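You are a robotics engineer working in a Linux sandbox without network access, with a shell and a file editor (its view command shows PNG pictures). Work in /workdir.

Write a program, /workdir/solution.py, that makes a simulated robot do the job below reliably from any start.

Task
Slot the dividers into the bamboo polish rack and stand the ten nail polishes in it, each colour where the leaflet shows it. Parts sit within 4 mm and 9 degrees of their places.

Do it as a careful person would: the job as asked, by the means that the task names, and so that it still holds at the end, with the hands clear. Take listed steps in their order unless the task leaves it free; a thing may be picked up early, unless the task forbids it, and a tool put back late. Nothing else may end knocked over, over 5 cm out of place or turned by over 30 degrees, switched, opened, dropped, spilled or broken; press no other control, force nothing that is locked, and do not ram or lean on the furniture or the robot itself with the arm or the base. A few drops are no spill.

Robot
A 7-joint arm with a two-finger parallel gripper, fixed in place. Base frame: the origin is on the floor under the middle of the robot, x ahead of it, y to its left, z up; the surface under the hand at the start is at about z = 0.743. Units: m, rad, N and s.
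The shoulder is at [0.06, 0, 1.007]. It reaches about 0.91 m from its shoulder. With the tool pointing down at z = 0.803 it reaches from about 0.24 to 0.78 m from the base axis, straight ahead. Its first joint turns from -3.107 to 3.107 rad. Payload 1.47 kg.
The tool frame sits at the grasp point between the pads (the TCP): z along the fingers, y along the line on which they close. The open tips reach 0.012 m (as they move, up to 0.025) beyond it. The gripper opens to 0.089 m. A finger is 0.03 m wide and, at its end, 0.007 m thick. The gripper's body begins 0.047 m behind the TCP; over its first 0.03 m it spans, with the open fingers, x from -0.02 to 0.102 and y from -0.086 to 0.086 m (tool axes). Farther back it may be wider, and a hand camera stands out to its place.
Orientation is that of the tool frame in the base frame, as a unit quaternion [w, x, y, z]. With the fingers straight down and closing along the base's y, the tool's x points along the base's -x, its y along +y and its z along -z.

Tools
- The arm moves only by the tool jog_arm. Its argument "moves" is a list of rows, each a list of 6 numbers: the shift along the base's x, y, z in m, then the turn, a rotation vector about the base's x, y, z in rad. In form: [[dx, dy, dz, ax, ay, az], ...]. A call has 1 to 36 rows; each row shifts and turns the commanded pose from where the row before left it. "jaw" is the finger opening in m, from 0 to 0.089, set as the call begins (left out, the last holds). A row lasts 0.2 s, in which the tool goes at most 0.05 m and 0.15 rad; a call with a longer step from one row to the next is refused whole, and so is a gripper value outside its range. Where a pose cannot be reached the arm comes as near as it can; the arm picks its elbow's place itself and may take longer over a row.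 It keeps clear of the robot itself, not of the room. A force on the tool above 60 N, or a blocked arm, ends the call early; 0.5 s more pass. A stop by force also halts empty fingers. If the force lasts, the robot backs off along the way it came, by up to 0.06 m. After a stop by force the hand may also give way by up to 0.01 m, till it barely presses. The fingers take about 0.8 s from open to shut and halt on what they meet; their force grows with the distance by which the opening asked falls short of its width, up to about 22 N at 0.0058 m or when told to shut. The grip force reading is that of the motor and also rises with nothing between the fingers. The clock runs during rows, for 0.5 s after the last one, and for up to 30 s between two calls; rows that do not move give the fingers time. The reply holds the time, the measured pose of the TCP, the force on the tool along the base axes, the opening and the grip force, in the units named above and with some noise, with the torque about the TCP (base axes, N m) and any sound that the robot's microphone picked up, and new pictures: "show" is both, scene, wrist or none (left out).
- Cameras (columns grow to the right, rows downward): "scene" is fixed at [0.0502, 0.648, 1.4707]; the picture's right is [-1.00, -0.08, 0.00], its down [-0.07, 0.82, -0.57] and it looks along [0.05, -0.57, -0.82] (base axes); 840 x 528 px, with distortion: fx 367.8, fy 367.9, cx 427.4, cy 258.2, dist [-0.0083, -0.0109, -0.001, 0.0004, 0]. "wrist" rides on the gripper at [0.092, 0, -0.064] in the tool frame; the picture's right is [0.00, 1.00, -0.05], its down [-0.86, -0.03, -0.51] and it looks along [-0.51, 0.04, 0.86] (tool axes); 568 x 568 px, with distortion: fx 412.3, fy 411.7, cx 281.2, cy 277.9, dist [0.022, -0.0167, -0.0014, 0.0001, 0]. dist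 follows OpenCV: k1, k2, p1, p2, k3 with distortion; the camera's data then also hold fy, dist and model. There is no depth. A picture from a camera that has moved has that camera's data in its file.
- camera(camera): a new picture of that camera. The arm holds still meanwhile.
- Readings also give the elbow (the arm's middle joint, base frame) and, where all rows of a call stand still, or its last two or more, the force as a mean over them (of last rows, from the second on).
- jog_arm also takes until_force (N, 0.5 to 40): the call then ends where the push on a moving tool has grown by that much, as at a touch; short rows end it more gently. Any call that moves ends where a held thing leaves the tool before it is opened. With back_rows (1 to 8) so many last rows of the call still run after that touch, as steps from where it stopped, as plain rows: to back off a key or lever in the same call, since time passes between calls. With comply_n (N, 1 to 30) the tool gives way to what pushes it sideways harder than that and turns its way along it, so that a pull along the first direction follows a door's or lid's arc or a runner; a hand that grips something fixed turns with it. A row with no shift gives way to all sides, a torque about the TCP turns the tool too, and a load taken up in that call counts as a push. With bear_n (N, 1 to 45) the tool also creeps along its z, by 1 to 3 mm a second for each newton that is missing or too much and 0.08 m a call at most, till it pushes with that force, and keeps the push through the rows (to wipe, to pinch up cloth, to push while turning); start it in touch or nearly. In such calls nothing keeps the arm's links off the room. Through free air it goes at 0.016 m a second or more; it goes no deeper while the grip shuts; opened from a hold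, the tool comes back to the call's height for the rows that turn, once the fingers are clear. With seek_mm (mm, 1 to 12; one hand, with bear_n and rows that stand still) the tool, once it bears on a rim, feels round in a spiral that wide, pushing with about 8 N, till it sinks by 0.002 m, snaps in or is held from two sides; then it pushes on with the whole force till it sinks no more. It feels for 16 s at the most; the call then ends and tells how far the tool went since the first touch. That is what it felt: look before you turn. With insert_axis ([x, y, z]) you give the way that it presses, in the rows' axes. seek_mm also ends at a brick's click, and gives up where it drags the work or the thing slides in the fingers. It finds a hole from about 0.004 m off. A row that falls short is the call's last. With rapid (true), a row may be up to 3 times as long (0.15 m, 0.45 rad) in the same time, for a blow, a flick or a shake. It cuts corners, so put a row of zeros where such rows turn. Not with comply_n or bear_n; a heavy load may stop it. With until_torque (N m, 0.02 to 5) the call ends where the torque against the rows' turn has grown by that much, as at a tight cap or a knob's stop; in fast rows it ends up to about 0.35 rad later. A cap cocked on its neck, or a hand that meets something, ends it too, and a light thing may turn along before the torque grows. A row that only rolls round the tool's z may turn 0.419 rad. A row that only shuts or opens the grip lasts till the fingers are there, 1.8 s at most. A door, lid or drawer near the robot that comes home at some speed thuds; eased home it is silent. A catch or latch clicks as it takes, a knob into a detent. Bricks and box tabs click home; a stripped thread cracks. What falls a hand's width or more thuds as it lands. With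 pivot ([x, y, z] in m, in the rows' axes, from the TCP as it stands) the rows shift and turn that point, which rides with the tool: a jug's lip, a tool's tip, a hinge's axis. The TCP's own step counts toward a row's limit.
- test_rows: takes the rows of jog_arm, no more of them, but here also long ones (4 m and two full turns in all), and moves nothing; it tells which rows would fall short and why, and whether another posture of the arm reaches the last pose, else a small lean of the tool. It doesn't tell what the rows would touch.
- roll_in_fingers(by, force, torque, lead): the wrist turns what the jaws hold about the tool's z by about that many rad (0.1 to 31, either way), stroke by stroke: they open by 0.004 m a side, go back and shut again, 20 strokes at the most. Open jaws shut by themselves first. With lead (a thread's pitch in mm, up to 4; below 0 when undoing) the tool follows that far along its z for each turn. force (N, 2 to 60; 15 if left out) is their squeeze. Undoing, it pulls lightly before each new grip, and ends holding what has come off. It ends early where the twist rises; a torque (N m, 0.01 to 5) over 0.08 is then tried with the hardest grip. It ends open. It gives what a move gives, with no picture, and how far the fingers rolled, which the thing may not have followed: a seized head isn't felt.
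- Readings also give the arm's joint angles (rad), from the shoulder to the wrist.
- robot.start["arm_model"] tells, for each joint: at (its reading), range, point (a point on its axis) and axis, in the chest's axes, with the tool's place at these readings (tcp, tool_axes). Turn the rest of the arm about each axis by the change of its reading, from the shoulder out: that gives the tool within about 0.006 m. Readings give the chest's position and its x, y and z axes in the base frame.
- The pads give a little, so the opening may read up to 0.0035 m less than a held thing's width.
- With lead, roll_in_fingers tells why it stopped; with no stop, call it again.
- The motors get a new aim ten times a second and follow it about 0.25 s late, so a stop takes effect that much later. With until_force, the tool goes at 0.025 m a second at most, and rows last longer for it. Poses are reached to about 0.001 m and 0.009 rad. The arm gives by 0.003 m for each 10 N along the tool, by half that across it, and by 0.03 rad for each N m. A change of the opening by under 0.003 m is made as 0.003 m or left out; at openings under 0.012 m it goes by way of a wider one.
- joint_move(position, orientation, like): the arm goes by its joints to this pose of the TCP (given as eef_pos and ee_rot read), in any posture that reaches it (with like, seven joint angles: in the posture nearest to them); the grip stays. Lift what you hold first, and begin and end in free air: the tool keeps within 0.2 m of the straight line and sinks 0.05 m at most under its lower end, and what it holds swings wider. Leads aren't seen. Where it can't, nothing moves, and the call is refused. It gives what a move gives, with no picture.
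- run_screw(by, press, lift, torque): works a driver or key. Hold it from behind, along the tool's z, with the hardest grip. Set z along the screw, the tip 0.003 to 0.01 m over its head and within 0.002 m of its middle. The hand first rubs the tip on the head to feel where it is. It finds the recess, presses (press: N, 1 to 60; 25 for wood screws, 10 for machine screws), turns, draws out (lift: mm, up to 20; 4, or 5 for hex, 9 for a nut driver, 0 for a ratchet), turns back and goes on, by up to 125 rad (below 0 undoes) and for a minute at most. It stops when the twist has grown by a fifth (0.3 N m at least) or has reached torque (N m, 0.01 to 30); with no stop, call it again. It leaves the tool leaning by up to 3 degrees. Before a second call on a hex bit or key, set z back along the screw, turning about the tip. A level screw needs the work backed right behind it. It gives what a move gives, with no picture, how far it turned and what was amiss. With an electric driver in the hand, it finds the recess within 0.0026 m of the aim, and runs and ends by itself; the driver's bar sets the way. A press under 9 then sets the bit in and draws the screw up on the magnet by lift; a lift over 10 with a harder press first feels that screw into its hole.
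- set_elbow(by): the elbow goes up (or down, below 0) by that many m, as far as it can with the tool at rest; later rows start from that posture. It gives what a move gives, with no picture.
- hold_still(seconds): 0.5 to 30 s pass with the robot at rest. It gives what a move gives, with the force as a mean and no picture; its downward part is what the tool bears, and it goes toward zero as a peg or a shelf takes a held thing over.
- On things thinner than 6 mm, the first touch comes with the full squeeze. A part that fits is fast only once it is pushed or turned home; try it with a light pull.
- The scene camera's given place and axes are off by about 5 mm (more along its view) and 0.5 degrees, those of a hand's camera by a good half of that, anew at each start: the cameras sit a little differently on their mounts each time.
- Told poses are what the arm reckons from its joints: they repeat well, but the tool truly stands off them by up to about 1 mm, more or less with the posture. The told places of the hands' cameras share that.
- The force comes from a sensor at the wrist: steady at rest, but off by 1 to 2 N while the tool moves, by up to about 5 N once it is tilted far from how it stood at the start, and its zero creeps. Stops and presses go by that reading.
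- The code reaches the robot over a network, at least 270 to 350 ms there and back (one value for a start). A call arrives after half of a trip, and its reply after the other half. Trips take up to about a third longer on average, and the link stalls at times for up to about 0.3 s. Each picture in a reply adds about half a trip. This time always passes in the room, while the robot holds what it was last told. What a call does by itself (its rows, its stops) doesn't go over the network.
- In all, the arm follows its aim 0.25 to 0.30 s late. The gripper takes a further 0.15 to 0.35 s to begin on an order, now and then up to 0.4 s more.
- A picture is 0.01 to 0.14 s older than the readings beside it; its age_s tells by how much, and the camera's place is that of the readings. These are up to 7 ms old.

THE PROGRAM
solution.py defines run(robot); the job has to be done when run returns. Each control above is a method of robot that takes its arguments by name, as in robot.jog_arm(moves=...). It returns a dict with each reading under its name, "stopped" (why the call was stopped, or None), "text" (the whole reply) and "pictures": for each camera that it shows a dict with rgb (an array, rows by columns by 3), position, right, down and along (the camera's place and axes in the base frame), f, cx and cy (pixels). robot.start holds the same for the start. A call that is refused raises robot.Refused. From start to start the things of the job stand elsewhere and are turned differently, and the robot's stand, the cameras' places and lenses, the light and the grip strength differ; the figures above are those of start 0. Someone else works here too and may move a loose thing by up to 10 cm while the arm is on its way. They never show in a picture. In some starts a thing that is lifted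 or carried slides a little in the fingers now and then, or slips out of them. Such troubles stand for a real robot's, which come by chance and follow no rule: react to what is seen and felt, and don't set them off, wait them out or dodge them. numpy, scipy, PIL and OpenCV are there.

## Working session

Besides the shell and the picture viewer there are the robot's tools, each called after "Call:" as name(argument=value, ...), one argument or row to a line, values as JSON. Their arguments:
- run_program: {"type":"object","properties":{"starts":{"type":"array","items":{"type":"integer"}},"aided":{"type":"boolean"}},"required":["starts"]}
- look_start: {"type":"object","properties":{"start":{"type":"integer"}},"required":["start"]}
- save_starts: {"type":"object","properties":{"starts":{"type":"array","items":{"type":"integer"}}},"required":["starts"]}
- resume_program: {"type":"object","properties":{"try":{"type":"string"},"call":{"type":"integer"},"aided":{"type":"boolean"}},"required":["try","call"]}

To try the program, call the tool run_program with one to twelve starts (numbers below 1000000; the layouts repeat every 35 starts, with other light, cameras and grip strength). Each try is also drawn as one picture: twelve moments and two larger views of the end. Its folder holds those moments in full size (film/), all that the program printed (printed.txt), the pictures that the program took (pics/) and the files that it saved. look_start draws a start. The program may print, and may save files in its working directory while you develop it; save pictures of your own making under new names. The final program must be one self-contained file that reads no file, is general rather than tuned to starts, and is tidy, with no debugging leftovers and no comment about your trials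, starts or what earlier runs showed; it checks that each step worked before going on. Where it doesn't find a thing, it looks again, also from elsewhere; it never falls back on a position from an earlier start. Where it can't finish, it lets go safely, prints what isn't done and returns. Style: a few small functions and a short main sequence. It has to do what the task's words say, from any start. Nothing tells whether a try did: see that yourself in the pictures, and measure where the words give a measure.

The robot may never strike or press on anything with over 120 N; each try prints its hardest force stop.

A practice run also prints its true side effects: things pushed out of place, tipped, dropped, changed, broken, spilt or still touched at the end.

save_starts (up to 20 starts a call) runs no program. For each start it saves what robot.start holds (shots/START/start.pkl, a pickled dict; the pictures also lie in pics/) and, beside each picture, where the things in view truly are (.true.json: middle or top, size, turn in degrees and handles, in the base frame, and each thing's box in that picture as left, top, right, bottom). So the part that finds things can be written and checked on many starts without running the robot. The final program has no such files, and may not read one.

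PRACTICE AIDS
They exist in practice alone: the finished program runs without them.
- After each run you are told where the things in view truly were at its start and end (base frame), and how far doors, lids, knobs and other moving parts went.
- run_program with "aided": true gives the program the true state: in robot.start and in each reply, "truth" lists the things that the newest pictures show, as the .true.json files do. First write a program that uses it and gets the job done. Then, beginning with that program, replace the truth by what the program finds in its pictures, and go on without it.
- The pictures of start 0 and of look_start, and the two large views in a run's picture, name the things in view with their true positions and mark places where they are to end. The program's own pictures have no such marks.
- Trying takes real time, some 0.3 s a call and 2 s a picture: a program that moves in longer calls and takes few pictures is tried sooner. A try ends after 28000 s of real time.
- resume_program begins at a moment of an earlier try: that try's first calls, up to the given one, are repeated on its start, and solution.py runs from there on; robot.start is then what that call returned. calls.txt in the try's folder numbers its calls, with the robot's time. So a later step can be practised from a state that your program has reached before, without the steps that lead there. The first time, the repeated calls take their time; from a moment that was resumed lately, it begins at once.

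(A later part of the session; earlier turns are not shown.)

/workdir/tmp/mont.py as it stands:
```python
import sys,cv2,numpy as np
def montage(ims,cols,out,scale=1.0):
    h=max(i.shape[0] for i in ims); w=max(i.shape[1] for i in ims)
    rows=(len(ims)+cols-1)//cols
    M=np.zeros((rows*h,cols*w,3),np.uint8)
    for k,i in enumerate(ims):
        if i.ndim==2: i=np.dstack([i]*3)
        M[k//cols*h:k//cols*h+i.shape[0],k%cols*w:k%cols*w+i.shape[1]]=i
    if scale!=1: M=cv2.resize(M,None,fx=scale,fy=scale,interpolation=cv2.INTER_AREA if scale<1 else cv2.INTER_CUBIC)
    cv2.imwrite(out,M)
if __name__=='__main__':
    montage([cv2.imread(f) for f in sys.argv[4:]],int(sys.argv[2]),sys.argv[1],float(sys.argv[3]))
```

View /workdir/tmp/m.jpg

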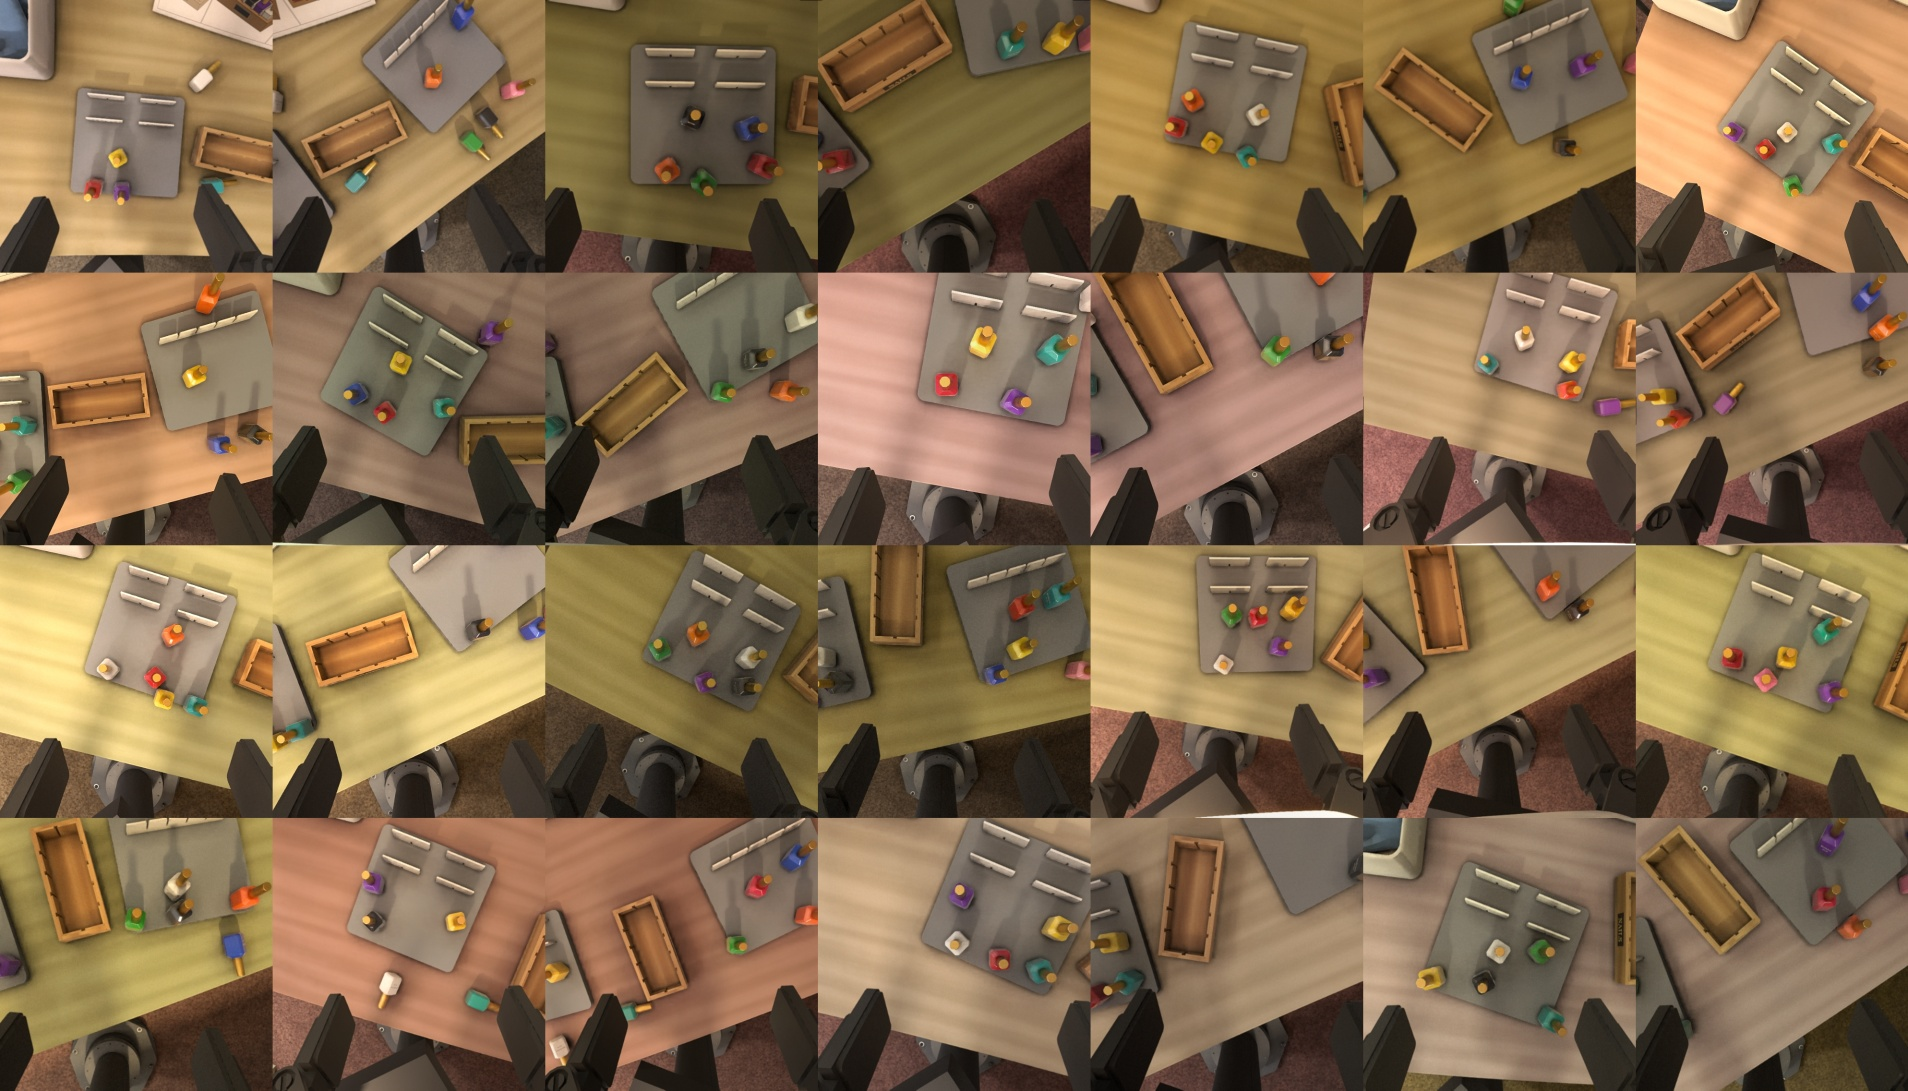

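```bash
mkdir -p /workdir/src; cd /workdir; cat > src/a_geometry.py <<'E'
"""Assemble the bamboo polish rack: dividers first, then the polishes as the leaflet shows them.

Things are found by fitting their outlines to the hand camera's pictures. Poses are 4 x 4
matrices in the base frame; the pose of a part also carries the scale of the kit.
"""
import itertools

import cv2
import numpy as np
from scipy import ndimage
from scipy.optimize import linear_sum_assignment
from scipy.spatial import ConvexHull
from scipy.spatial.transform import Rotation

X, Y, Z = np.eye(3)


# ---------------------------------------------------------------- geometry

def pose(shift=(0, 0, 0), turn=(0, 0, 0), scale=1.0):
    matrix = np.eye(4)
    matrix[:3, :3] = cv2.Rodrigues(np.array(turn, float))[0] * scale
    matrix[:3, 3] = shift
    return matrix


def apply(matrix, points):
    return np.asarray(points) @ matrix[:3, :3].T + matrix[:3, 3]


def unit(vectors):
    return vectors / (np.linalg.norm(vectors, axis=-1, keepdims=True) + 1e-12)


def rigid(matrix):
    """The same pose without its scale."""
    return matrix @ pose(scale=1 / np.linalg.norm(matrix[:3, 0]))


def nudged(matrix, shift=(0, 0, 0), turn=(0, 0, 0), scale=1.0):
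    """The pose shifted along, and turned on the spot about, the base axes."""
    return pose(matrix[:3, 3] + shift, turn, scale) @ pose(-matrix[:3, 3]) @ matrix


def turn_between(start, end):
    return Rotation.from_matrix(rigid(end)[:3, :3] @ rigid(start)[:3, :3].T).as_rotvec()


def heading(vector):
    return np.arctan2(vector[1], vector[0])


def level(angle):
    return np.array([np.cos(angle), np.sin(angle), 0.0])


def wrapped(angle, period=2 * np.pi):
    return (angle + period / 2) % period - period / 2


def box(xs, ys, zs):
    return np.array(list(itertools.product(xs, ys, zs)), float)


class Shape:
    """A union of convex solids, with points along the edges that it really has."""

    def __init__(self, solids, spacing=0.002):
        self.corners = solids
        hulls = [ConvexHull(solid) for solid in solids]
        self.planes = [np.unique(hull.equations.round(7), axis=0) for hull in hulls]
        samples = np.concatenate([self.along_edges(hull, spacing) for hull in hulls])
        points, _, one, two = samples.transpose(1, 0, 2)
        sides = [self.distance(points + 1e-4 * unit(way)) < -1e-6 for way in (one - two, two - one, one + two)]
        real = (np.sum(sides, axis=0) == 0) | (sides[2] & (sides[0] ^ sides[1]))
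        self.points, self.tangents, self.one, self.two = samples[real].transpose(1, 0, 2)
        self.sharp = np.sum(self.one * self.two, axis=1) < 0.3

    @staticmethod
    def along_edges(hull, spacing):
        samples = []
        for face, neighbours in enumerate(hull.neighbors):
            for corner, other in enumerate(neighbours):
                one, two = hull.equations[[face, other], :3]
                if other > face and one @ two < 0.9999:
                    a, b = hull.points[np.delete(hull.simplices[face], corner)]
                    count = max(1, round(np.linalg.norm(b - a) / spacing))
                    samples += [(a + (b - a) * (k + 0.5) / count, unit(b - a), one, two) for k in range(count)]
        return np.array(samples)

    def distance(self, points):
        """About how far the points are outside the shape."""
        return np.min([(points @ p[:, :3].T + p[:, 3]).max(axis=-1) for p in self.planes], axis=0)

    def hides(self, points, eye, margin=-1e-4):
        """Which points the shape, grown by the margin, hides from the eye."""
        hidden = np.zeros(len(points), bool)
        for planes in self.planes:
            near = points @ planes[:, :3].T + planes[:, 3] - margin
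            slope = planes[:, :3] @ eye + planes[:, 3] - margin - near + 1e-12
            cross = -near / slope
            hidden |= np.where(slope < 0, cross, 0).max(axis=1).clip(0) < np.where(slope > 0, cross, 1).min(axis=1).clip(None, 1)
        return hidden

    def outline(self, eye):
        """The indices of the edge points that show from the eye."""
        ray = eye - self.points
        one, two = np.sum(ray * self.one, axis=1) > 0, np.sum(ray * self.two, axis=1) > 0
        index = np.flatnonzero((one ^ two) | (one & two & self.sharp))
        return index[~self.hides(self.points[index], eye)]


E
cat > src/b_models.py <<'E'
# ---------------------------------------------------------------- the kit at scale 1, and the hand

PITCH = 0.0366
RACK_X, RACK_Y, RACK_TOP, RACK_FLOOR = 0.099, 0.0441, 0.034, 0.005
WALL, LINER, GROOVE = 0.006, 0.003, 0.004
LONG, SHORT, DIVIDER_TOP, THICK = 0.0925, 0.0376, 0.036, 0.003
CROSSINGS = PITCH * np.array([-1.5, -0.5, 0.5, 1.5])
BODY, BODY_TOP, NECK, CAP_TOP, CAP = 0.0155, 0.036, 0.044, 0.078, 0.0068
TRAY_TOP, TRAY_SLOT = 0.015, 0.004


def rack_solids():
    x, y, up = RACK_X - WALL, RACK_Y - WALL, (RACK_FLOOR, RACK_TOP)
    solids = [box((-RACK_X, RACK_X), (-RACK_Y, RACK_Y), (0, RACK_FLOOR))]
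    cuts = np.r_[-x, np.add.outer(CROSSINGS, [-GROOVE / 2, GROOVE / 2]).ravel(), x].reshape(-1, 2)
    for side in (-1, 1):
        solids += [box((-RACK_X, RACK_X), (side * y, side * RACK_Y), up), box((side * x, side * RACK_X), (-y, y), up)]
        solids += [box(cut, (side * (y - LINER), side * y), up) for cut in cuts]
        solids += [box((side * (x - LINER), side * x), (k * GROOVE / 2, k * (y - LINER)), up) for k in (-1, 1)]
    return solids


def divider_solids(half, notches, notched, whole):
    cuts = np.r_[-half, np.add.outer(notches, [-GROOVE / 2, GROOVE / 2]).ravel(), half].reshape(-1, 2)
    faces = (-THICK / 2, THICK / 2)
    return [box((-half, half), faces, whole)] + [box(cut, faces, notched) for cut in cuts]


def octagon(half, cut, z):
    return np.vstack([box((-half, half), (cut - half, half - cut), [z]), box((cut - half, half - cut), (-half, half), [z])])


def circle(radius, z, count=24):
    return np.array([radius * level(2 * np.pi * k / count) + z * Z for k in range(count)])


RACK = Shape(rack_solids())
LOWER, UPPER = (0, DIVIDER_TOP / 2), (DIVIDER_TOP / 2, DIVIDER_TOP)
LONG_DIVIDER = Shape(divider_solids(LONG, CROSSINGS, UPPER, LOWER))
SHORT_DIVIDER = Shape(divider_solids(SHORT, [0], LOWER, UPPER))
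BOTTLE = Shape([np.vstack([octagon(BODY, 0.003, 0), octagon(BODY, 0.003, BODY_TOP), octagon(0.009, 0.002, NECK)]),
                np.vstack([circle(0.0075, NECK), circle(0.0065, CAP_TOP)])])


def fingertip(gap):
    """How far the fingertips reach beyond the TCP at this opening."""
    return np.interp(gap, [0, 0.02, 0.035, 0.05, 0.07, 0.089], [0.025, 0.025, 0.0243, 0.0225, 0.018, 0.012])


def finger_solids(gap):
    tip = fingertip(gap)
    return [box((-wide, wide), (side * gap / 2, side * (gap / 2 + thick)), (tip - start, tip - end))
            for side in (-1, 1) for wide, thick, start, end in ((0.015, 0.007, 0, 0.02), (0.016, 0.013, 0.015, 0.05), (0.018, 0.026, 0.04, 0.08))]


E
cat > src/c_vision.py <<'E'
# ---------------------------------------------------------------- pictures and outline fitting

COLOUR_AXES = np.array([[0.40, 0.40, 0.40], [1.0, -1.0, 0.0], [0.55, 0.55, -1.1]], np.float32)


def sample(image, pixels):
    flat = np.asarray(pixels, np.float32).reshape(-1, 2)
    grid = np.resize(flat, (-(-len(flat) // 1024) or 1, 1024, 2))
    values = cv2.remap(image, grid, None, cv2.INTER_LINEAR, borderMode=cv2.BORDER_REPLICATE)
    return values.reshape(-1, *image.shape[2:])[:len(flat)].reshape(pixels.shape[:-1] + image.shape[2:])


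class View:
    """A picture of the hand camera; `mount` corrects the place that is told for that camera."""

    def __init__(self, picture, tool, gap, mount):
        self.rgb, self.tool, self.gap, self.mount = np.ascontiguousarray(picture["rgb"]), tool, gap, mount
        axes = Rotation.from_matrix(np.column_stack([picture[key] for key in ("right", "down", "along")]))
        self.told = pose(picture["position"], axes.as_rotvec())
        self.focal = np.array([picture["f"], picture.get("fy", picture["f"])])
        self.centre = np.array([picture["cx"], picture["cy"]])
        self.distortion = np.array(picture.get("dist", np.zeros(5)), float)
        self.tones = cv2.GaussianBlur(self.rgb.astype(np.float32), (0, 0), 0.7) @ COLOUR_AXES.T
        self.free = np.zeros(self.rgb.shape[:2], np.float32)
        self.free[3:-3, 3:-3] = 1
        self.cover(finger_solids(gap), tool, 14)

    @property
    def camera(self):
        return self.told @ self.mount

    def cover(self, solids, place, margin):
        """Mark the part of the picture that these solids fill."""
        for solid in solids:
            rim = cv2.convexHull(self.project(apply(place, solid)).astype(np.int32))
            cv2.fillConvexPoly(self.free, rim, 0)
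            cv2.polylines(self.free, [rim], True, 0, 2 * margin)

    def project(self, points, camera=None):
        local = apply(np.linalg.inv(self.camera if camera is None else camera), points)
        x, y = (np.clip(local[..., k] / np.maximum(local[..., 2], 1e-3), -3, 3) for k in (0, 1))
        k1, k2, p1, p2, k3 = self.distortion
        r2 = np.minimum(x * x + y * y, 1.5)
        radial = 1 + r2 * (k1 + r2 * (k2 + r2 * k3))
        bent = (x * radial + 2 * p1 * x * y + p2 * (r2 + 2 * x * x), y * radial + p1 * (r2 + 2 * y * y) + 2 * p2 * x * y)
        return np.stack(bent, axis=-1) * self.focal + self.centre

    def rays(self, pixels):
        flat = ((np.asarray(pixels, float) - self.centre) / self.focal).reshape(-1, 1, 2)
        straight = cv2.undistortPoints(flat, np.eye(3), self.distortion)[:, 0]
        return np.c_[straight, np.ones(len(straight))] @ self.camera[:3, :3].T

    def on_plane(self, pixels, z):
        rays, eye = self.rays(pixels), self.camera[:3, 3]
        return eye + rays * (z - eye[2]) / np.minimum(rays[:, 2:], -0.05)

    def shows(self, points):
        return sample(self.free, self.project(points)) > 0.99

    def outline(self, shape, place, others=()):
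        """The shape's edge points that show, in its own frame, with their pixels and the normals there."""
        eye = self.camera[:3, 3]
        index = shape.outline(apply(np.linalg.inv(place), eye))
        index = index[self.shows(apply(place, shape.points[index]))]
        for other, there in others:
            back = np.linalg.inv(there)
            index = index[~other.hides(apply(back @ place, shape.points[index]), apply(back, eye), 0.0008)]
        points = shape.points[index]
        pixels = self.project(apply(place, points))
        along = unit(self.project(apply(place, points + 1e-4 * shape.tangents[index])) - pixels)
        return points, pixels, along[:, ::-1] * [1, -1]

    def profiles(self, pixels, normals, offsets):
        """The contrast across each edge point at these offsets."""
        along = normals[:, None, ::-1] * [1, -1]
        spots = pixels[:, None] + offsets[:, None] * normals[:, None]
        ahead, behind = (sum(sample(self.tones, spots + side * normals[:, None] + k * along) for k in (-1.5, 0, 1.5)) / 3
                         for side in (0.75, -0.75))
        light = (ahead + behind)[..., 0].mean(axis=1, keepdims=True) / 2
        return np.linalg.norm(ahead - behind, axis=-1) / (light + 40)

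    def nearest_edges(self, pixels, normals, reach):
        """How far along its normal each point is from the likeliest edge, and how clear that edge is."""
        offsets = np.arange(-np.ceil(2 * reach) - 1, np.ceil(2 * reach) + 1.1, 0.5)
        contrast = self.profiles(pixels, normals, offsets)
        left, middle, right = contrast[:, :-2], contrast[:, 1:-1], contrast[:, 2:]
        clear = (middle >= left) * (middle > right) * middle ** 2 / (middle ** 2 + 0.04 ** 2)
        best = np.arange(len(pixels)), np.argmax(clear * np.exp(-0.5 * (offsets[1:-1] / reach) ** 2), axis=1)
        vertex = (left - right)[best] / (2 * (left - 2 * middle + right)[best] - 1e-9)
        return offsets[1:-1][best[1]] + 0.5 * vertex.clip(-1, 1), clear[best]


def fit(shape, views, model, spreads, reaches=(5, 3, 2, 1.5, 1), others=()):
    """The parameters, near zero by their spreads, with which the shape lies on the views' edges.

    model(parameters, view) gives the shape's pose and that of the view's camera."""
    spreads = np.array(spreads, float)
    x = np.zeros(len(spreads))
    for reach in reaches:
        rows, misses, weights = [], [], []
        for view in views:
            def seen(values):
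                place, camera = model(values * spreads, view)
                return view.camera @ np.linalg.inv(camera) @ place
            points, pixels, normals = view.outline(shape, seen(x), others)
            if len(points):
                miss, clear = view.nearest_edges(pixels, normals, reach)
                moved = [view.project(apply(seen(x + step), points)) - pixels for step in 1e-3 * np.eye(len(x))]
                rows.append(np.sum(np.array(moved) * normals, axis=2).T / 1e-3)
                misses.append(miss)
                weights.append(clear)
        if not rows:
            break
        rows, misses, weights = np.vstack(rows), np.hstack(misses), np.hstack(weights)
        step = np.zeros(len(x))
        for width in reach * np.array([2, 1, 0.6, 0.4, 0.4]):
            weighted = rows.T * weights / (1 + ((misses - rows @ step) / width) ** 2)
            step = np.linalg.solve(weighted @ rows + np.eye(len(x)), weighted @ misses - x)
        x += step
    return x * spreads


def agreement(shape, place, views, others=()):
    """The share of the shape's outline that lies on clear edges."""
    total, count = 0.0, 10
    for view in views:
        points, pixels, normals = view.outline(shape, place, others)
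        if len(points):
            miss, clear = view.nearest_edges(pixels, normals, 1.5)
            total, count = total + np.sum(clear * np.exp(-0.5 * (miss / 1.2) ** 2)), count + len(points)
    return total / count


E
cat > dev.py <<'E'
import glob,json,cv2,sys,numpy as np,time,pickle,os
sys.path.insert(0,'/workdir/tmp')
from mont import montage
np.set_printoptions(suppress=True,linewidth=200,precision=3)
for _f in sorted(glob.glob('/workdir/src/[a-y]_*.py')): exec(compile(open(_f).read(),_f,'exec'),globals())
DIRS=sorted(glob.glob('/workdir/runs/00[789]_*'))
DIRS=[d for d in DIRS if os.path.exists(d+'/log.json')]
def load(d,cal=True):
    L=json.load(open(d+'/log.json')); f=sorted(glob.glob(d+'/pics/*wrist.png'))[1:]
    mount=np.eye(4); V=[]; rack=None
    if cal and os.path.exists(d.replace('runs/','tmp/cal_')+'.pkl'): mount,rack=pickle.load(open(d.replace('runs/','tmp/cal_')+'.pkl','rb'))
    for p,l in zip(f,L['log']):
        pic=json.load(open(p[:-3]+'json')); pic['rgb']=cv2.imread(p)[:,:,::-1]
        q=l['rot']; v=View(pic,pose(l['pos'],Rotation.from_quat(q[1:]+q[:1]).as_rotvec()),l['gap'],mount); v.tag=l['tag']; v.q=l['q']; V.append(v)
    return V,L['start'],mount,rack
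def true_pose(t,s):
    c=np.array(t['centre'],float); c[2]-=t['size'][2]/2
    return pose(c,Z*np.radians(t['yaw']),s)
def draw(v,items,zoom=3,crop=True,pad=25,others=(),size=None):
    px=[v.outline(s,p,others)[1] for s,p in items]; al=np.vstack(px)
    lo,hi=np.array([0,0]),np.array(v.rgb.shape[1::-1])
    if crop and len(al):
        c=(al.min(0)+al.max(0))/2; h=(al.max(0)-al.min(0))/2+pad
        if size: h[:]=h.max()
        lo=np.maximum(c-h,0).astype(int); hi=np.minimum(c+h,hi).astype(int)
    if size: zoom=size/(hi-lo).max()
    im=cv2.resize(v.rgb[lo[1]:hi[1],lo[0]:hi[0],::-1],None,fx=zoom,fy=zoom,interpolation=cv2.INTER_CUBIC)
    for p in al: cv2.circle(im,tuple(np.round(((p-lo+.5)*zoom-.5)*16).astype(int).tolist()),14,(255,255,0),-1,cv2.LINE_AA,4)
    return im
E
cat > tmp/t1.py <<'E'
exec(open('/workdir/dev.py').read())
for d in DIRS:
    V,T,mount,_=load(d,False); t0=time.time()
    R0=true_pose(T[0],T[0]['size'][0]/0.198)
    vs=[v for v in V if v.tag in('rack',)]
    def model(x,v): return nudged(R0,x[:3],Z*x[3],1+x[4]), v.camera@pose(x[5:8],x[8:11])
    x=fit(RACK,vs,model,[.01]*3+[.05,.03]+[.003]*3+[.005]*3,(8,8,6,4,3,2,1.5,1,1))
    R=model(x,vs[0])[0]; mount[:]=pose(x[5:8],x[8:11])
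    pickle.dump((mount,R),open(d.replace('runs/','tmp/cal_')+'.pkl','wb'))
    print(d[-8:],(x*1000).round(1),round(agreement(RACK,R,vs),2),round(time.time()-t0,1))
    if d==DIRS[0]:
        for v in V:
            if len(v.outline(RACK,R)[0])>400:
                y=fit(RACK,[v],lambda y,v:(nudged(R,y[:3],Z*y[3]),v.camera),[.003]*3+[.02],(2,1,1))
                M=np.linalg.inv(v.tool)@v.told
                print('  ',v.tag,(y*1000).round(2),(M[:3,3]*1000).round(2),(Rotation.from_matrix(M[:3,:3]).as_rotvec()*1000).round(1))
        montage([draw(v,[(RACK,R)],size=900) for v in vs[1:3]],2,'tmp/m.jpg')
E
python3 tmp/t1.py
```

```text
_start31 [ 0.5  0.6  1.5  6.3  6.6  0.8 -0.5 -1.1  1.1  5.  -4.1] 0.75 0.5
   find [-1.82 -1.41 -0.64 -1.26] [ 90.5    1.37 -65.87] [-470.1 -346.5 1572.4]
   rack [0.07 0.04 0.17 0.95] [ 90.37   1.49 -65.9 ] [-470.1 -344.7 1572.8]
   rack [-0.1  -0.01 -0.16 -0.38] [ 90.58   1.27 -65.74] [-470.4 -346.1 1571. ]
   rack [ 0.01 -0.03  0.   -0.41] [ 90.2    1.29 -65.31] [-471.6 -346.7 1572.8]
   rack [0.07 0.03 0.18 0.42] [ 90.44   1.49 -65.87] [-469.3 -344.7 1574. ]
   rack [-0.02 -0.08 -0.14 -0.41] [ 90.78   1.17 -65.49] [-472.  -347.2 1571.8]
   A [-1.66  2.78 -3.38  0.88] [ 90.07   1.61 -65.69] [-470.5 -345.5 1572. ]
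   A [-1.01  0.49 -1.62 -1.61] [ 90.3    1.48 -65.73] [-468.8 -344.9 1571.6]
   A [-0.25 -1.   -0.2  -1.33] [ 90.48   1.44 -65.59] [-470.8 -346.3 1571.9]
   A [ 0.6  -1.63  0.94  0.69] [ 90.43   1.56 -65.57] [-468.9 -347.2 1571.7]
   B [-1.61 -2.89  0.17 -2.22] [ 90.21   1.38 -65.87] [-470.9 -346.  1573.1]
   B [-2.8  -1.47 -0.94 -2.25] [ 90.2    1.26 -65.77] [-469.8 -344.8 1573.5]
   B [-3.64  0.52 -1.68 -1.22] [ 90.37   1.38 -65.81] [-469.6 -344.4 1573.9]
   div [-2.4   0.27  0.81  0.46] [ 90.19   1.24 -65.64] [-471.5 -345.3 1571.7]
   div [ 0.65 -0.92  1.13  0.59] [ 90.35   1.04 -65.66] [-470.  -345.9 1573.2]
   div [-0.06 -0.76  1.07 -1.07] [ 90.31   1.15 -65.83] [-471.  -345.4 1570.9]
   bot [0.84 0.42 0.17 0.78] [ 90.21   1.52 -65.64] [-470.8 -345.5 1572. ]
   bot [0.36 0.77 0.95 0.98] [ 90.54   1.48 -65.64] [-470.8 -346.8 1574. ]
   bot [ 0.25 -1.37  1.1  -1.95] [ 90.27   1.51 -65.77] [-468.7 -344.9 1572. ]
   bot [-0.12 -1.17  0.69 -1.3 ] [ 90.12   1.73 -65.76] [-469.  -344.  1573.2]
   fing [-0.52 -0.13 -0.21 -0.54] [ 90.48   1.28 -65.75] [-470.4 -345.8 1572.3]
   fing [-0.51 -0.16 -0.18 -0.13] [ 90.39   1.26 -65.78] [-470.6 -345.1 1571.4]
   fing [-0.52 -0.15 -0.18 -0.17] [ 90.39   1.26 -65.78] [-470.6 -345.1 1571.4]
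   fing [-0.52 -0.15 -0.18 -0.15] [ 90.39   1.26 -65.78] [-470.6 -345.1 1571.4]
7_start8 [ 0.4 -0.7  2.9 -3.   1.6 -1.6  0.2 -1.9  2.5 -3.1  0.3] 0.73 0.6
8_start0 [  1.   -0.8   1.7 -16.5  -4.3  -0.2  -0.2  -0.    1.2   2.9   6.7] 0.72 0.5
8_start1 [ 0.9 -0.5  1.7 -3.2  1.8 -3.2  3.4 -1.4 -6.4  5.3 -4.9] 0.8 0.5
_start10 [ 0.   0.  -0.1  5.   3.6  2.4  1.6 -0.3 -5.2  4.   2.6] 0.78 0.5
_start11 [-0.3  0.9 -2.4  1.4  1.1 -2.2  2.4  1.9  1.9  2.6  2. ] 0.77 0.5
_start12 [ 1.6 -1.1  0.4 11.3  1.3 -3.9  1.2  1.2  4.8  8.4 -4.3] 0.78 0.5
_start18 [ 0.3  1.2  4.1 12.7  0.6  0.7  1.4 -0.3  2.2  5.8 -7.8] 0.79 0.5
_start20 [ -0.6  -0.4   5.8   1.7 -15.5  -1.4   2.8   1.2   3.6   4.3   3.3] 0.76 0.5
8_start3 [ -2.2   0.8   0.3  11.3 -12.6  -2.7  -1.2   1.1   1.3   6.1 -12.7] 0.74 0.5
_start32 [  0.2  -0.5   5.1   6.5 -11.1  -1.6   1.8   2.6  -2.3   0.6   3.8] 0.74 0.5
_start34 [-1.  -0.2  1.5 11.5 -7.8  1.8  0.4  1.8 -0.9  7.7 -7.9] 0.75 0.5
8_start4 [  1.1  -1.1  -3.2 -11.2   3.8  -0.9  -1.6   1.2  -1.9  -3.5  -0.6] 0.73 0.5
8_start6 [ -0.2  -0.4   8.1  -3.7 -12.3  -0.7   3.1   3.1  -3.6 -10.2   9.9] 0.74 0.5
```

View /workdir/tmp/m.jpg

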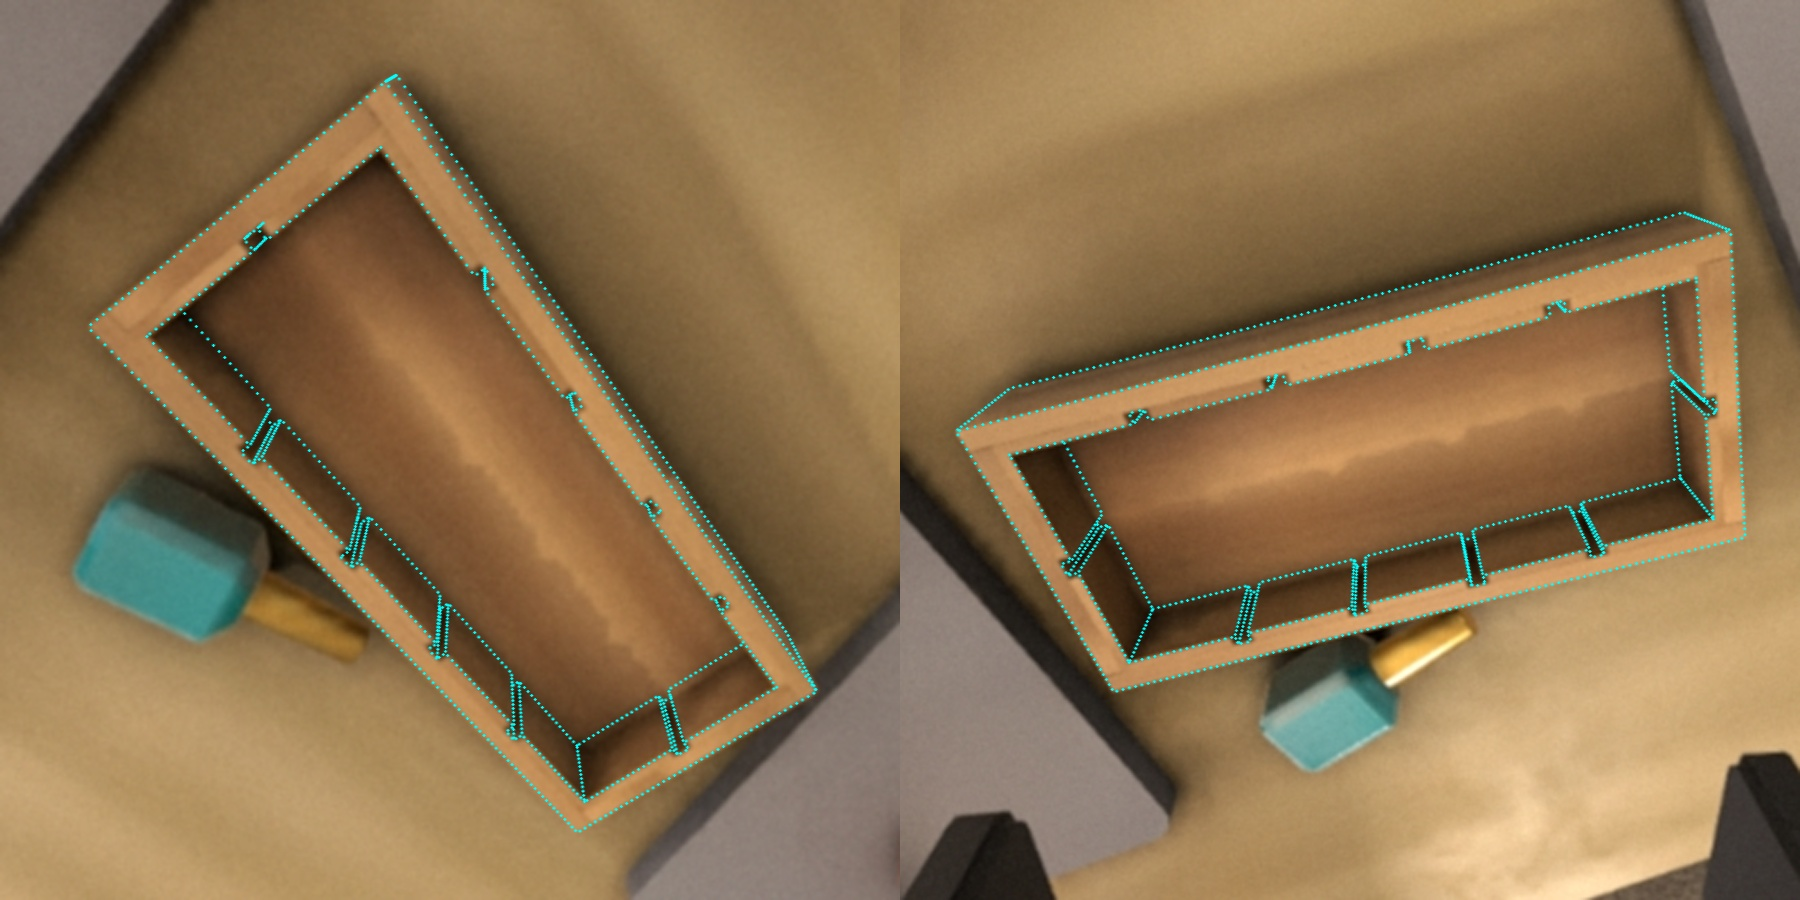

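```bash
cd /workdir; cat > tmp/t1.py <<'E'
exec(open('/workdir/dev.py').read())
acc=0
gx,gy=np.meshgrid(np.arange(-.104,.104,.000125),np.arange(-.05,.05,.000125))
for d in DIRS:
    V,T,mount,_=load(d,False); t0=time.time()
    R0=true_pose(T[0],T[0]['size'][0]/0.198)
    def model(x,v): return nudged(R0,x[:3],Z*x[3],1+x[4]), v.camera@pose(x[5:8],x[8:11])
    vs=[v for v in V if len(v.outline(RACK,R0)[0])>200 and v.tag in('rack','find','A','B')]
    x0=fit(RACK,vs,model,[.01]*3+[.05,.03]+[.003]*3+[.005]*3,(8,8,6,4,3,2,1.5,1,1))
    vs=[v for v in V if len(v.outline(RACK,R0)[0])>200]
    x=fit(RACK,vs,model,[.01]*3+[.05,.03]+[.003]*3+[.005]*3,(8,8,6,4,3,2,1.5,1,1))
    R=model(x,vs[0])[0]; mount[:]=pose(x[5:8],x[8:11])
    pickle.dump((mount,R),open(d.replace('runs/','tmp/cal_')+'.pkl','wb'))
    Y_=np.array([fit(RACK,[v],lambda y,v:(nudged(R,y[:3],Z*y[3]),v.camera),[.003]*3+[.02],(2,1,1)) for v in V if len(v.outline(RACK,R)[0])>500])
    print(d[-8:],(x*1000).round(1),round(agreement(RACK,R,vs),2),(Y_.std(0)*1000).round(2),'d',((x0-x)*1000).round(1)[5:])
    for v in V:
        if v.tag=='rack': acc=acc+sample(v.rgb.astype(np.float32),v.project(apply(R,np.dstack([gx,gy,gx*0+RACK_TOP]))))
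im=(acc/acc.max()*255).astype(np.uint8)[:,:,::-1].copy()
g=acc.mean(2)
def edges(p,c):
    dd=np.abs(np.gradient(p)); return [round(float(c[i]*1000),2) for i in range(1,len(p)-1) if dd[i]>dd[i-1] and dd[i]>dd[i+1] and dd[i]>dd.max()*.25]
print('x',edges(g[500:600].mean(0),gx[0]));print('y',edges(g[:,800:860].mean(1),gy[:,0]))
print('grooves',edges(g[104:110].mean(0)+g[691:697].mean(0),gx[0]));print('end groove',edges(g[:,97:103].mean(1)+g[:,1561:1567].mean(1),gy[:,0]))
print('groove depth',edges(g[396:404].mean(0),gx[0]),edges(g[:,974:982].mean(1),gy[:,0]))
cv2.imwrite('tmp/m.jpg',im[:480,700:])
E
python3 tmp/t1.py
```

```text
_start31 [ 0.4  0.6  0.4  5.1 -2.8  1.1 -1.   2.6  2.5  2.5 -3.5] 0.72 [0.26 0.31 0.58 0.72] d [ 0.   0.2 -0.2  0.5  0.1  0.1]
7_start8 [ 0.4 -0.6  0.  -3.1 -1.8 -1.9 -1.1  1.6  3.5 -2.4  1. ] 0.72 [0.15 0.31 0.65 0.97] d [-0.1 -0.1 -0.  -0.1  0.3 -0.2]
8_start0 [ 1.  -0.7  0.1 -8.8 -1.4 -1.  -1.1  0.5  0.7  6.4  0.2] 0.68 [0.73 0.64 0.68 1.55] d [ 0.1  0.3 -0.1  0.6 -0.2  0.4]
8_start1 [ 1.  -0.7  0.6 -3.6  0.6 -2.4  3.8 -0.1 -3.1  2.8 -5.2] 0.78 [0.26 0.2  0.54 0.72] d [ 0.3 -0.8  0.3 -1.8 -0.8  0.2]
_start10 [ 0.   0.   0.7  5.9 -1.2  2.6  1.7  0.4 -4.9  3.5  1.1] 0.76 [0.26 0.25 0.32 0.84] d [ 0.   0.3 -0.2  0.4 -0.   0.1]
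_start11 [-0.4  0.8 -0.2  1.9  0.3 -1.7  3.7  0.3  2.4  1.3  0.7] 0.73 [0.26 0.2  0.37 0.7 ] d [-0.2 -0.2  0.5 -0.4  0.4 -0.4]
_start12 [ 1.6 -1.2 -0.4  0.4 -0.8 -2.   0.1  2.3  3.4  0.2  3.9] 0.75 [0.55 0.72 1.22 0.93] d [-0.1  0.4 -0.6  0.7  0.   0.2]
_start18 [ 0.3  1.1  0.3  8.9 -2.3  2.  -0.8  3.7  1.6  1.2 -5.7] 0.77 [0.13 0.29 0.31 0.46] d [ 0.2 -0.3  0.3 -0.7 -0.4 -0.3]
_start20 [-0.4 -0.4 -1.1  4.3  0.3 -1.4 -0.1  2.6  3.7  5.3  1. ] 0.72 [0.34 0.54 0.45 1.27] d [ 0.  -0.2  0.3 -0.5 -0.2  0.3]
8_start3 [-2.1  0.8  0.8 -0.5 -2.  -1.4  0.4 -2.1  3.4  0.2 -3.6] 0.71 [0.28 0.34 0.54 1.52] d [-0.1 -0.9  0.2 -2.5  0.1 -0. ]
_start32 [ 0.1 -0.5 -0.6  4.3 -1.3 -1.4 -0.6  4.9 -2.5  0.3  6.2] 0.71 [0.36 0.33 0.47 1.32] d [-0.1  0.5 -0.3  1.1  0.5 -0.3]
_start34 [-1.  -0.2  1.   4.7 -2.5  2.5  0.8  0.8  0.8  3.5 -2.3] 0.73 [0.38 0.51 0.5  1.24] d [ 0.  -0.1  0.3 -0.1 -0.2  0.2]
8_start4 [ 1.1 -1.1  0.2 -9.4  0.6 -1.4  0.6 -0.6 -0.3 -2.2 -2.2] 0.71 [0.2  0.36 0.42 1.18] d [ 0.2 -0.4  0.2 -1.  -0.5 -0. ]
8_start6 [-0.3 -0.4  0.9  7.8  1.4 -2.   0.2  5.4 -2.2 -4.9  0.2] 0.69 [0.41 0.41 0.41 1.11] d [ 0.   0.2  0.   0.5 -0.1 -0.1]
x [-99.12, -90.0, 90.0, 99.0]
y [-44.12, -35.0, 35.0, 44.13]
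grooves [-99.12, -58.37, -51.62, -21.75, -14.87, 15.0, 21.75, 51.63, 58.38, 99.0]
end groove [-44.12, -3.37, 3.38, 44.13]
groove depth [-99.12, -93.0, 93.0, 99.13] [-44.12, -38.12, 38.13, 44.13]
```

View /workdir/tmp/m.jpg

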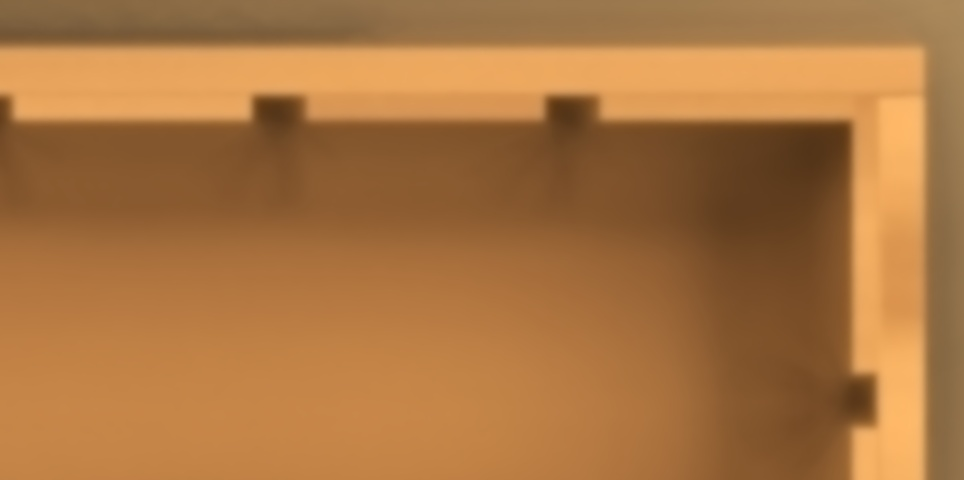

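```bash
cd /workdir; cat > tmp/t2.py <<'E'
exec(open('/workdir/dev.py').read())
def mk(g): return Shape([np.vstack([octagon(g[0],g[1],0),octagon(g[0],g[1],g[2]),octagon(g[3],g[3]*g[1]/g[0],g[4])]),np.vstack([circle(g[5],g[4]),circle(g[6],g[7])])])
g=np.array([15.5,3,36,9,44,7.5,6.5,78])/1000
items=[]
for d in DIRS[:9]:
    V,T,mount,R=load(d); s=np.linalg.norm(R[:3,0])
    for t in T[6:16]:
        if t['name'][:3] in('bla','whi'): continue
        P=true_pose(t,s)
        vs=[v for v in V if v.shows(np.array([t['centre']]))[0] and np.linalg.norm(v.camera[:3,3]-t['centre'])<0.33 and v.tag!='fing']
        if t['tilt'] or len(vs)<4: continue
        items.append([P,vs])
print(len(items))
items=items[:30]
for it in range(3):
    S=mk(g)
    for i in items:
        P,vs=i
        m=lambda y,v:(nudged(P,y[:3],Z*y[3]),v.camera)
        y=fit(S,vs,m,[.003]*3+[.05],(3,2,1.5)); i[0]=m(y,vs[0])[0]
    for k in range(8):
        ds=np.array([-1,-.5,0,.5,1])*(0.002 if k in(2,3,4) else 0.0008)/(1+it)
        sc=[]
        for dd in ds:
            S=mk(g+np.eye(8)[k]*dd); sc.append(np.mean([agreement(S,P,vs) for P,vs in items]))
        g[k]+=ds[np.argmax(sc)]
    print(g*1000,max(sc))
S=mk(g)
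ims=[]
for P,vs in items[:24:3]:
    v=max(vs,key=lambda v:(1-unit(v.camera[:3,3]-P[:3,3])[2]))
    ims.append(draw(v,[(S,P)],size=420,pad=10))
V,T,mount,R=load(DIRS[0]); s=np.linalg.norm(R[:3,0])
out=[]
for t,S in ((T[1],LONG_DIVIDER),(T[2],SHORT_DIVIDER)):
    P=true_pose(t,s);vs=[v for v in V if v.shows(np.array([t['centre']]))[0]]
    m=lambda y,v:(P@pose(y[:3],y[3:]),v.camera)
    y=fit(S,vs,m,[.003]*3+[.05]*3,(2,1.5,1)); P=m(y,vs[0])[0];print(y*1000,agreement(S,P,vs))
    v=max(vs,key=lambda v:abs(unit(v.camera[:3,3]-P[:3,3])@P[:3,1])/np.linalg.norm(v.camera[:3,3]-P[:3,3]))
    ims.append(draw(v,[(S,P)],size=420,pad=6))
    gx,gz=np.meshgrid(np.arange(-.042,.042,.0002),np.arange(.05,-.01,-.0002))
    ims.append(sample(v.rgb,v.project(apply(P,np.dstack([gx,gx*0,gz]))))[:,:,::-1])
montage(ims,4,'tmp/m.jpg')
E
time python3 tmp/t2.py
```

```text
41
[15.1  3.4 37.   9.  43.   7.9  6.5 78. ] 0.7296106343555068
[15.1  3.4 37.   9.5 43.   7.9  6.5 78. ] 0.7498691060520385
[15.1    3.533 37.333  9.167 43.     7.9    6.5   78.   ] 0.7516587005205722
[  0.176  -0.459  -0.007 -12.352   2.923   5.949] 0.708731219323111
[  0.169  -0.525   0.632 -20.239  -0.977  -2.682] 0.7294059127039728
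real	0m24.862s
user	0m24.283s
sys	0m0.744s
```

View /workdir/tmp/m.jpg

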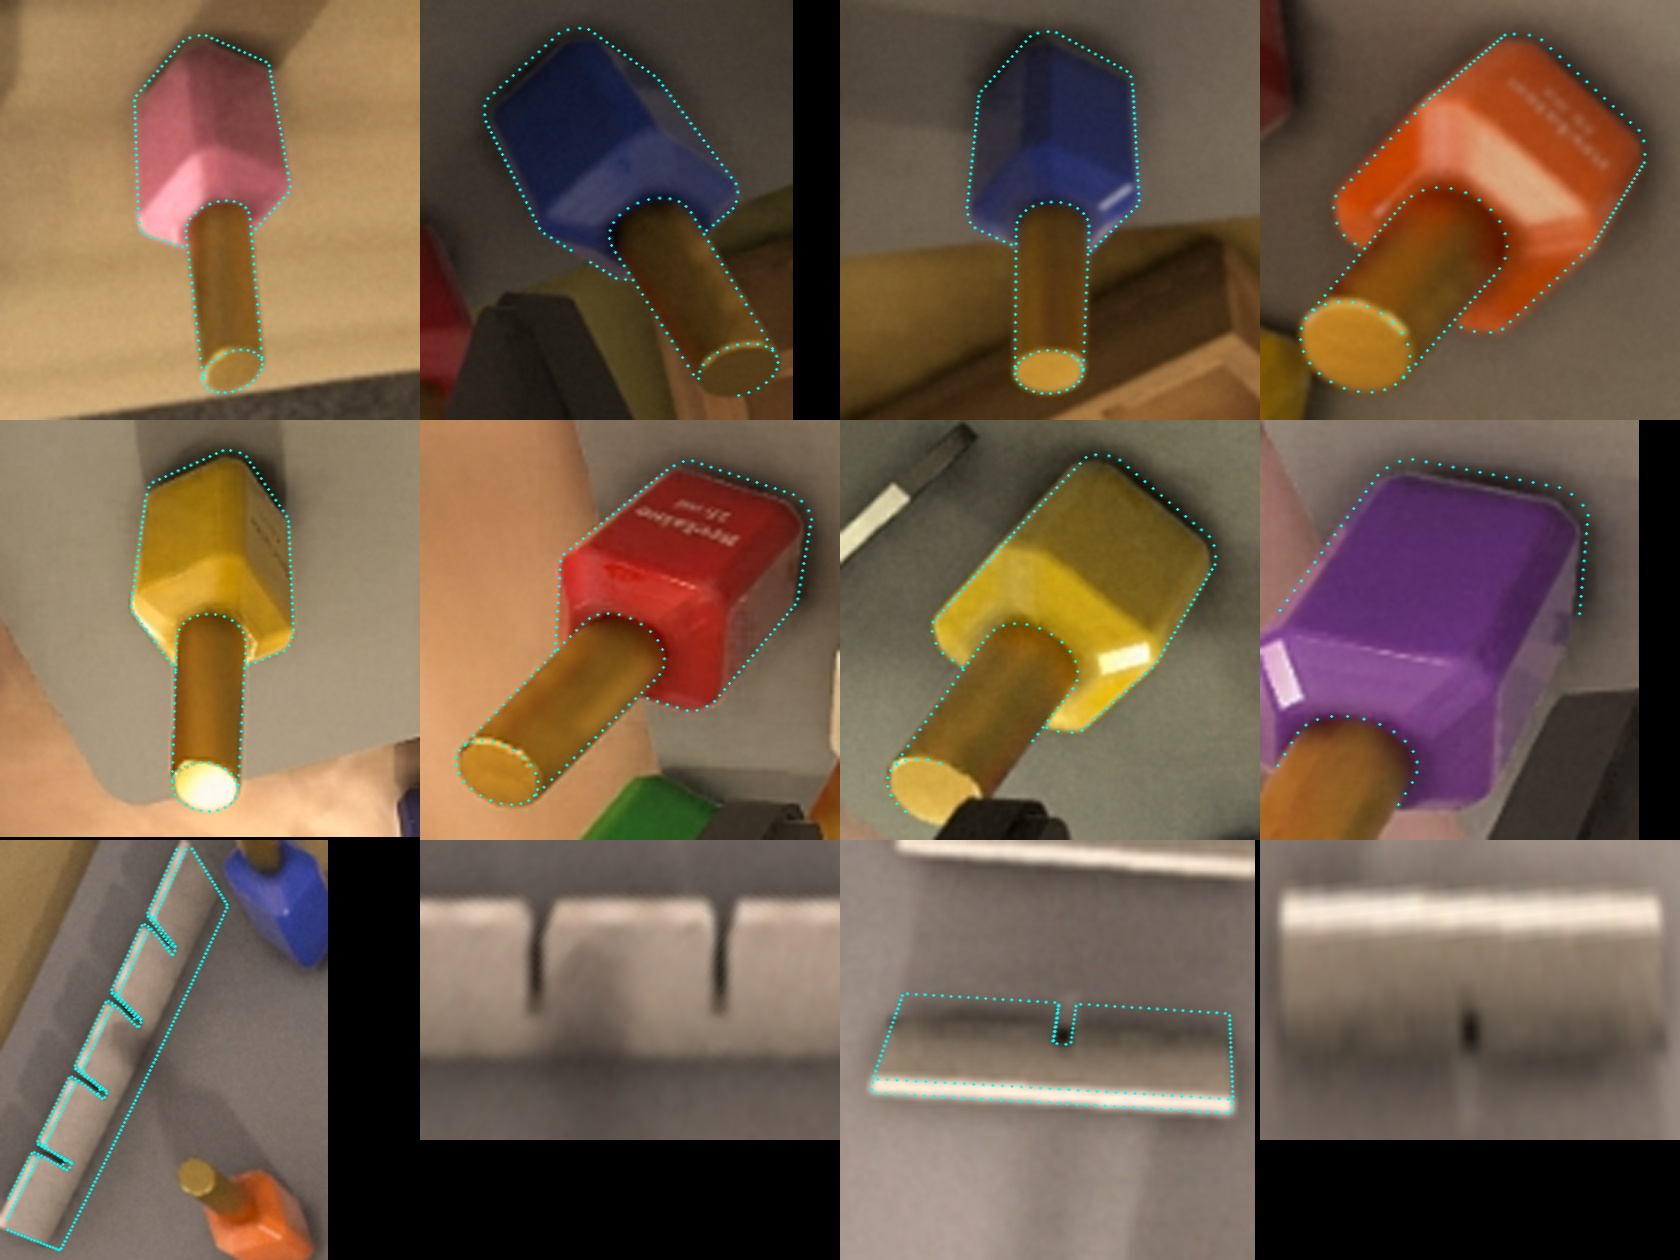

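```bash
cd /workdir; python3 - <<'E'
s=open('tmp/t2.py').read()
s=s.replace("octagon(g[0],g[1],0),","octagon(g[8],g[8]*g[1]/g[0],0),octagon(g[0],g[1],g[9]),").replace("[15.5,3,36,9,44,7.5,6.5,78]","[15.5,3.6,37,9,43,7.9,6.5,78,13.5,3]").replace("range(8)","range(10)").replace("k in(2,3,4)","k in(2,3,4,8,9)").replace("range(3)","range(5)")
exec(s[:s.index("S=mk(g)\nims")])
ims=[]
for st in (0,1,2,3,4,8,17,22,31,30,14,23):
    d=pickle.load(open(f'shots/{st}/start.pkl','rb')); q=d['ee_rot']; T=pose(d['eef_pos'],Rotation.from_quat(q[1:]+q[:1]).as_rotvec())
    v=View(d['pictures']['scene'],T,0.089,np.eye(4))
    H=Shape(finger_solids(.089)+[box((-.038,.038),(-.06,.06),(-.15,-.077)),box((.07,.115),(-.022,.022),(-.095,-.05)),np.vstack([circle(.045,-.15),circle(.045,-.28)])],0.006)
    v.free[:]=1
    if v.shows(T[None,:3,3])[0] and (v.project(T[None,:3,3])>20).all(): ims.append(draw(v,[(H,T)],size=400,pad=12))
montage(ims[:8],4,'tmp/m.jpg')
E
```

```text
41Traceback (most recent call last):
  File "<stdin>", line 3, in <module>
  File "<string>", line 25, in <module>
ValueError: operands could not be broadcast together with shapes (10,) (8,) 
```

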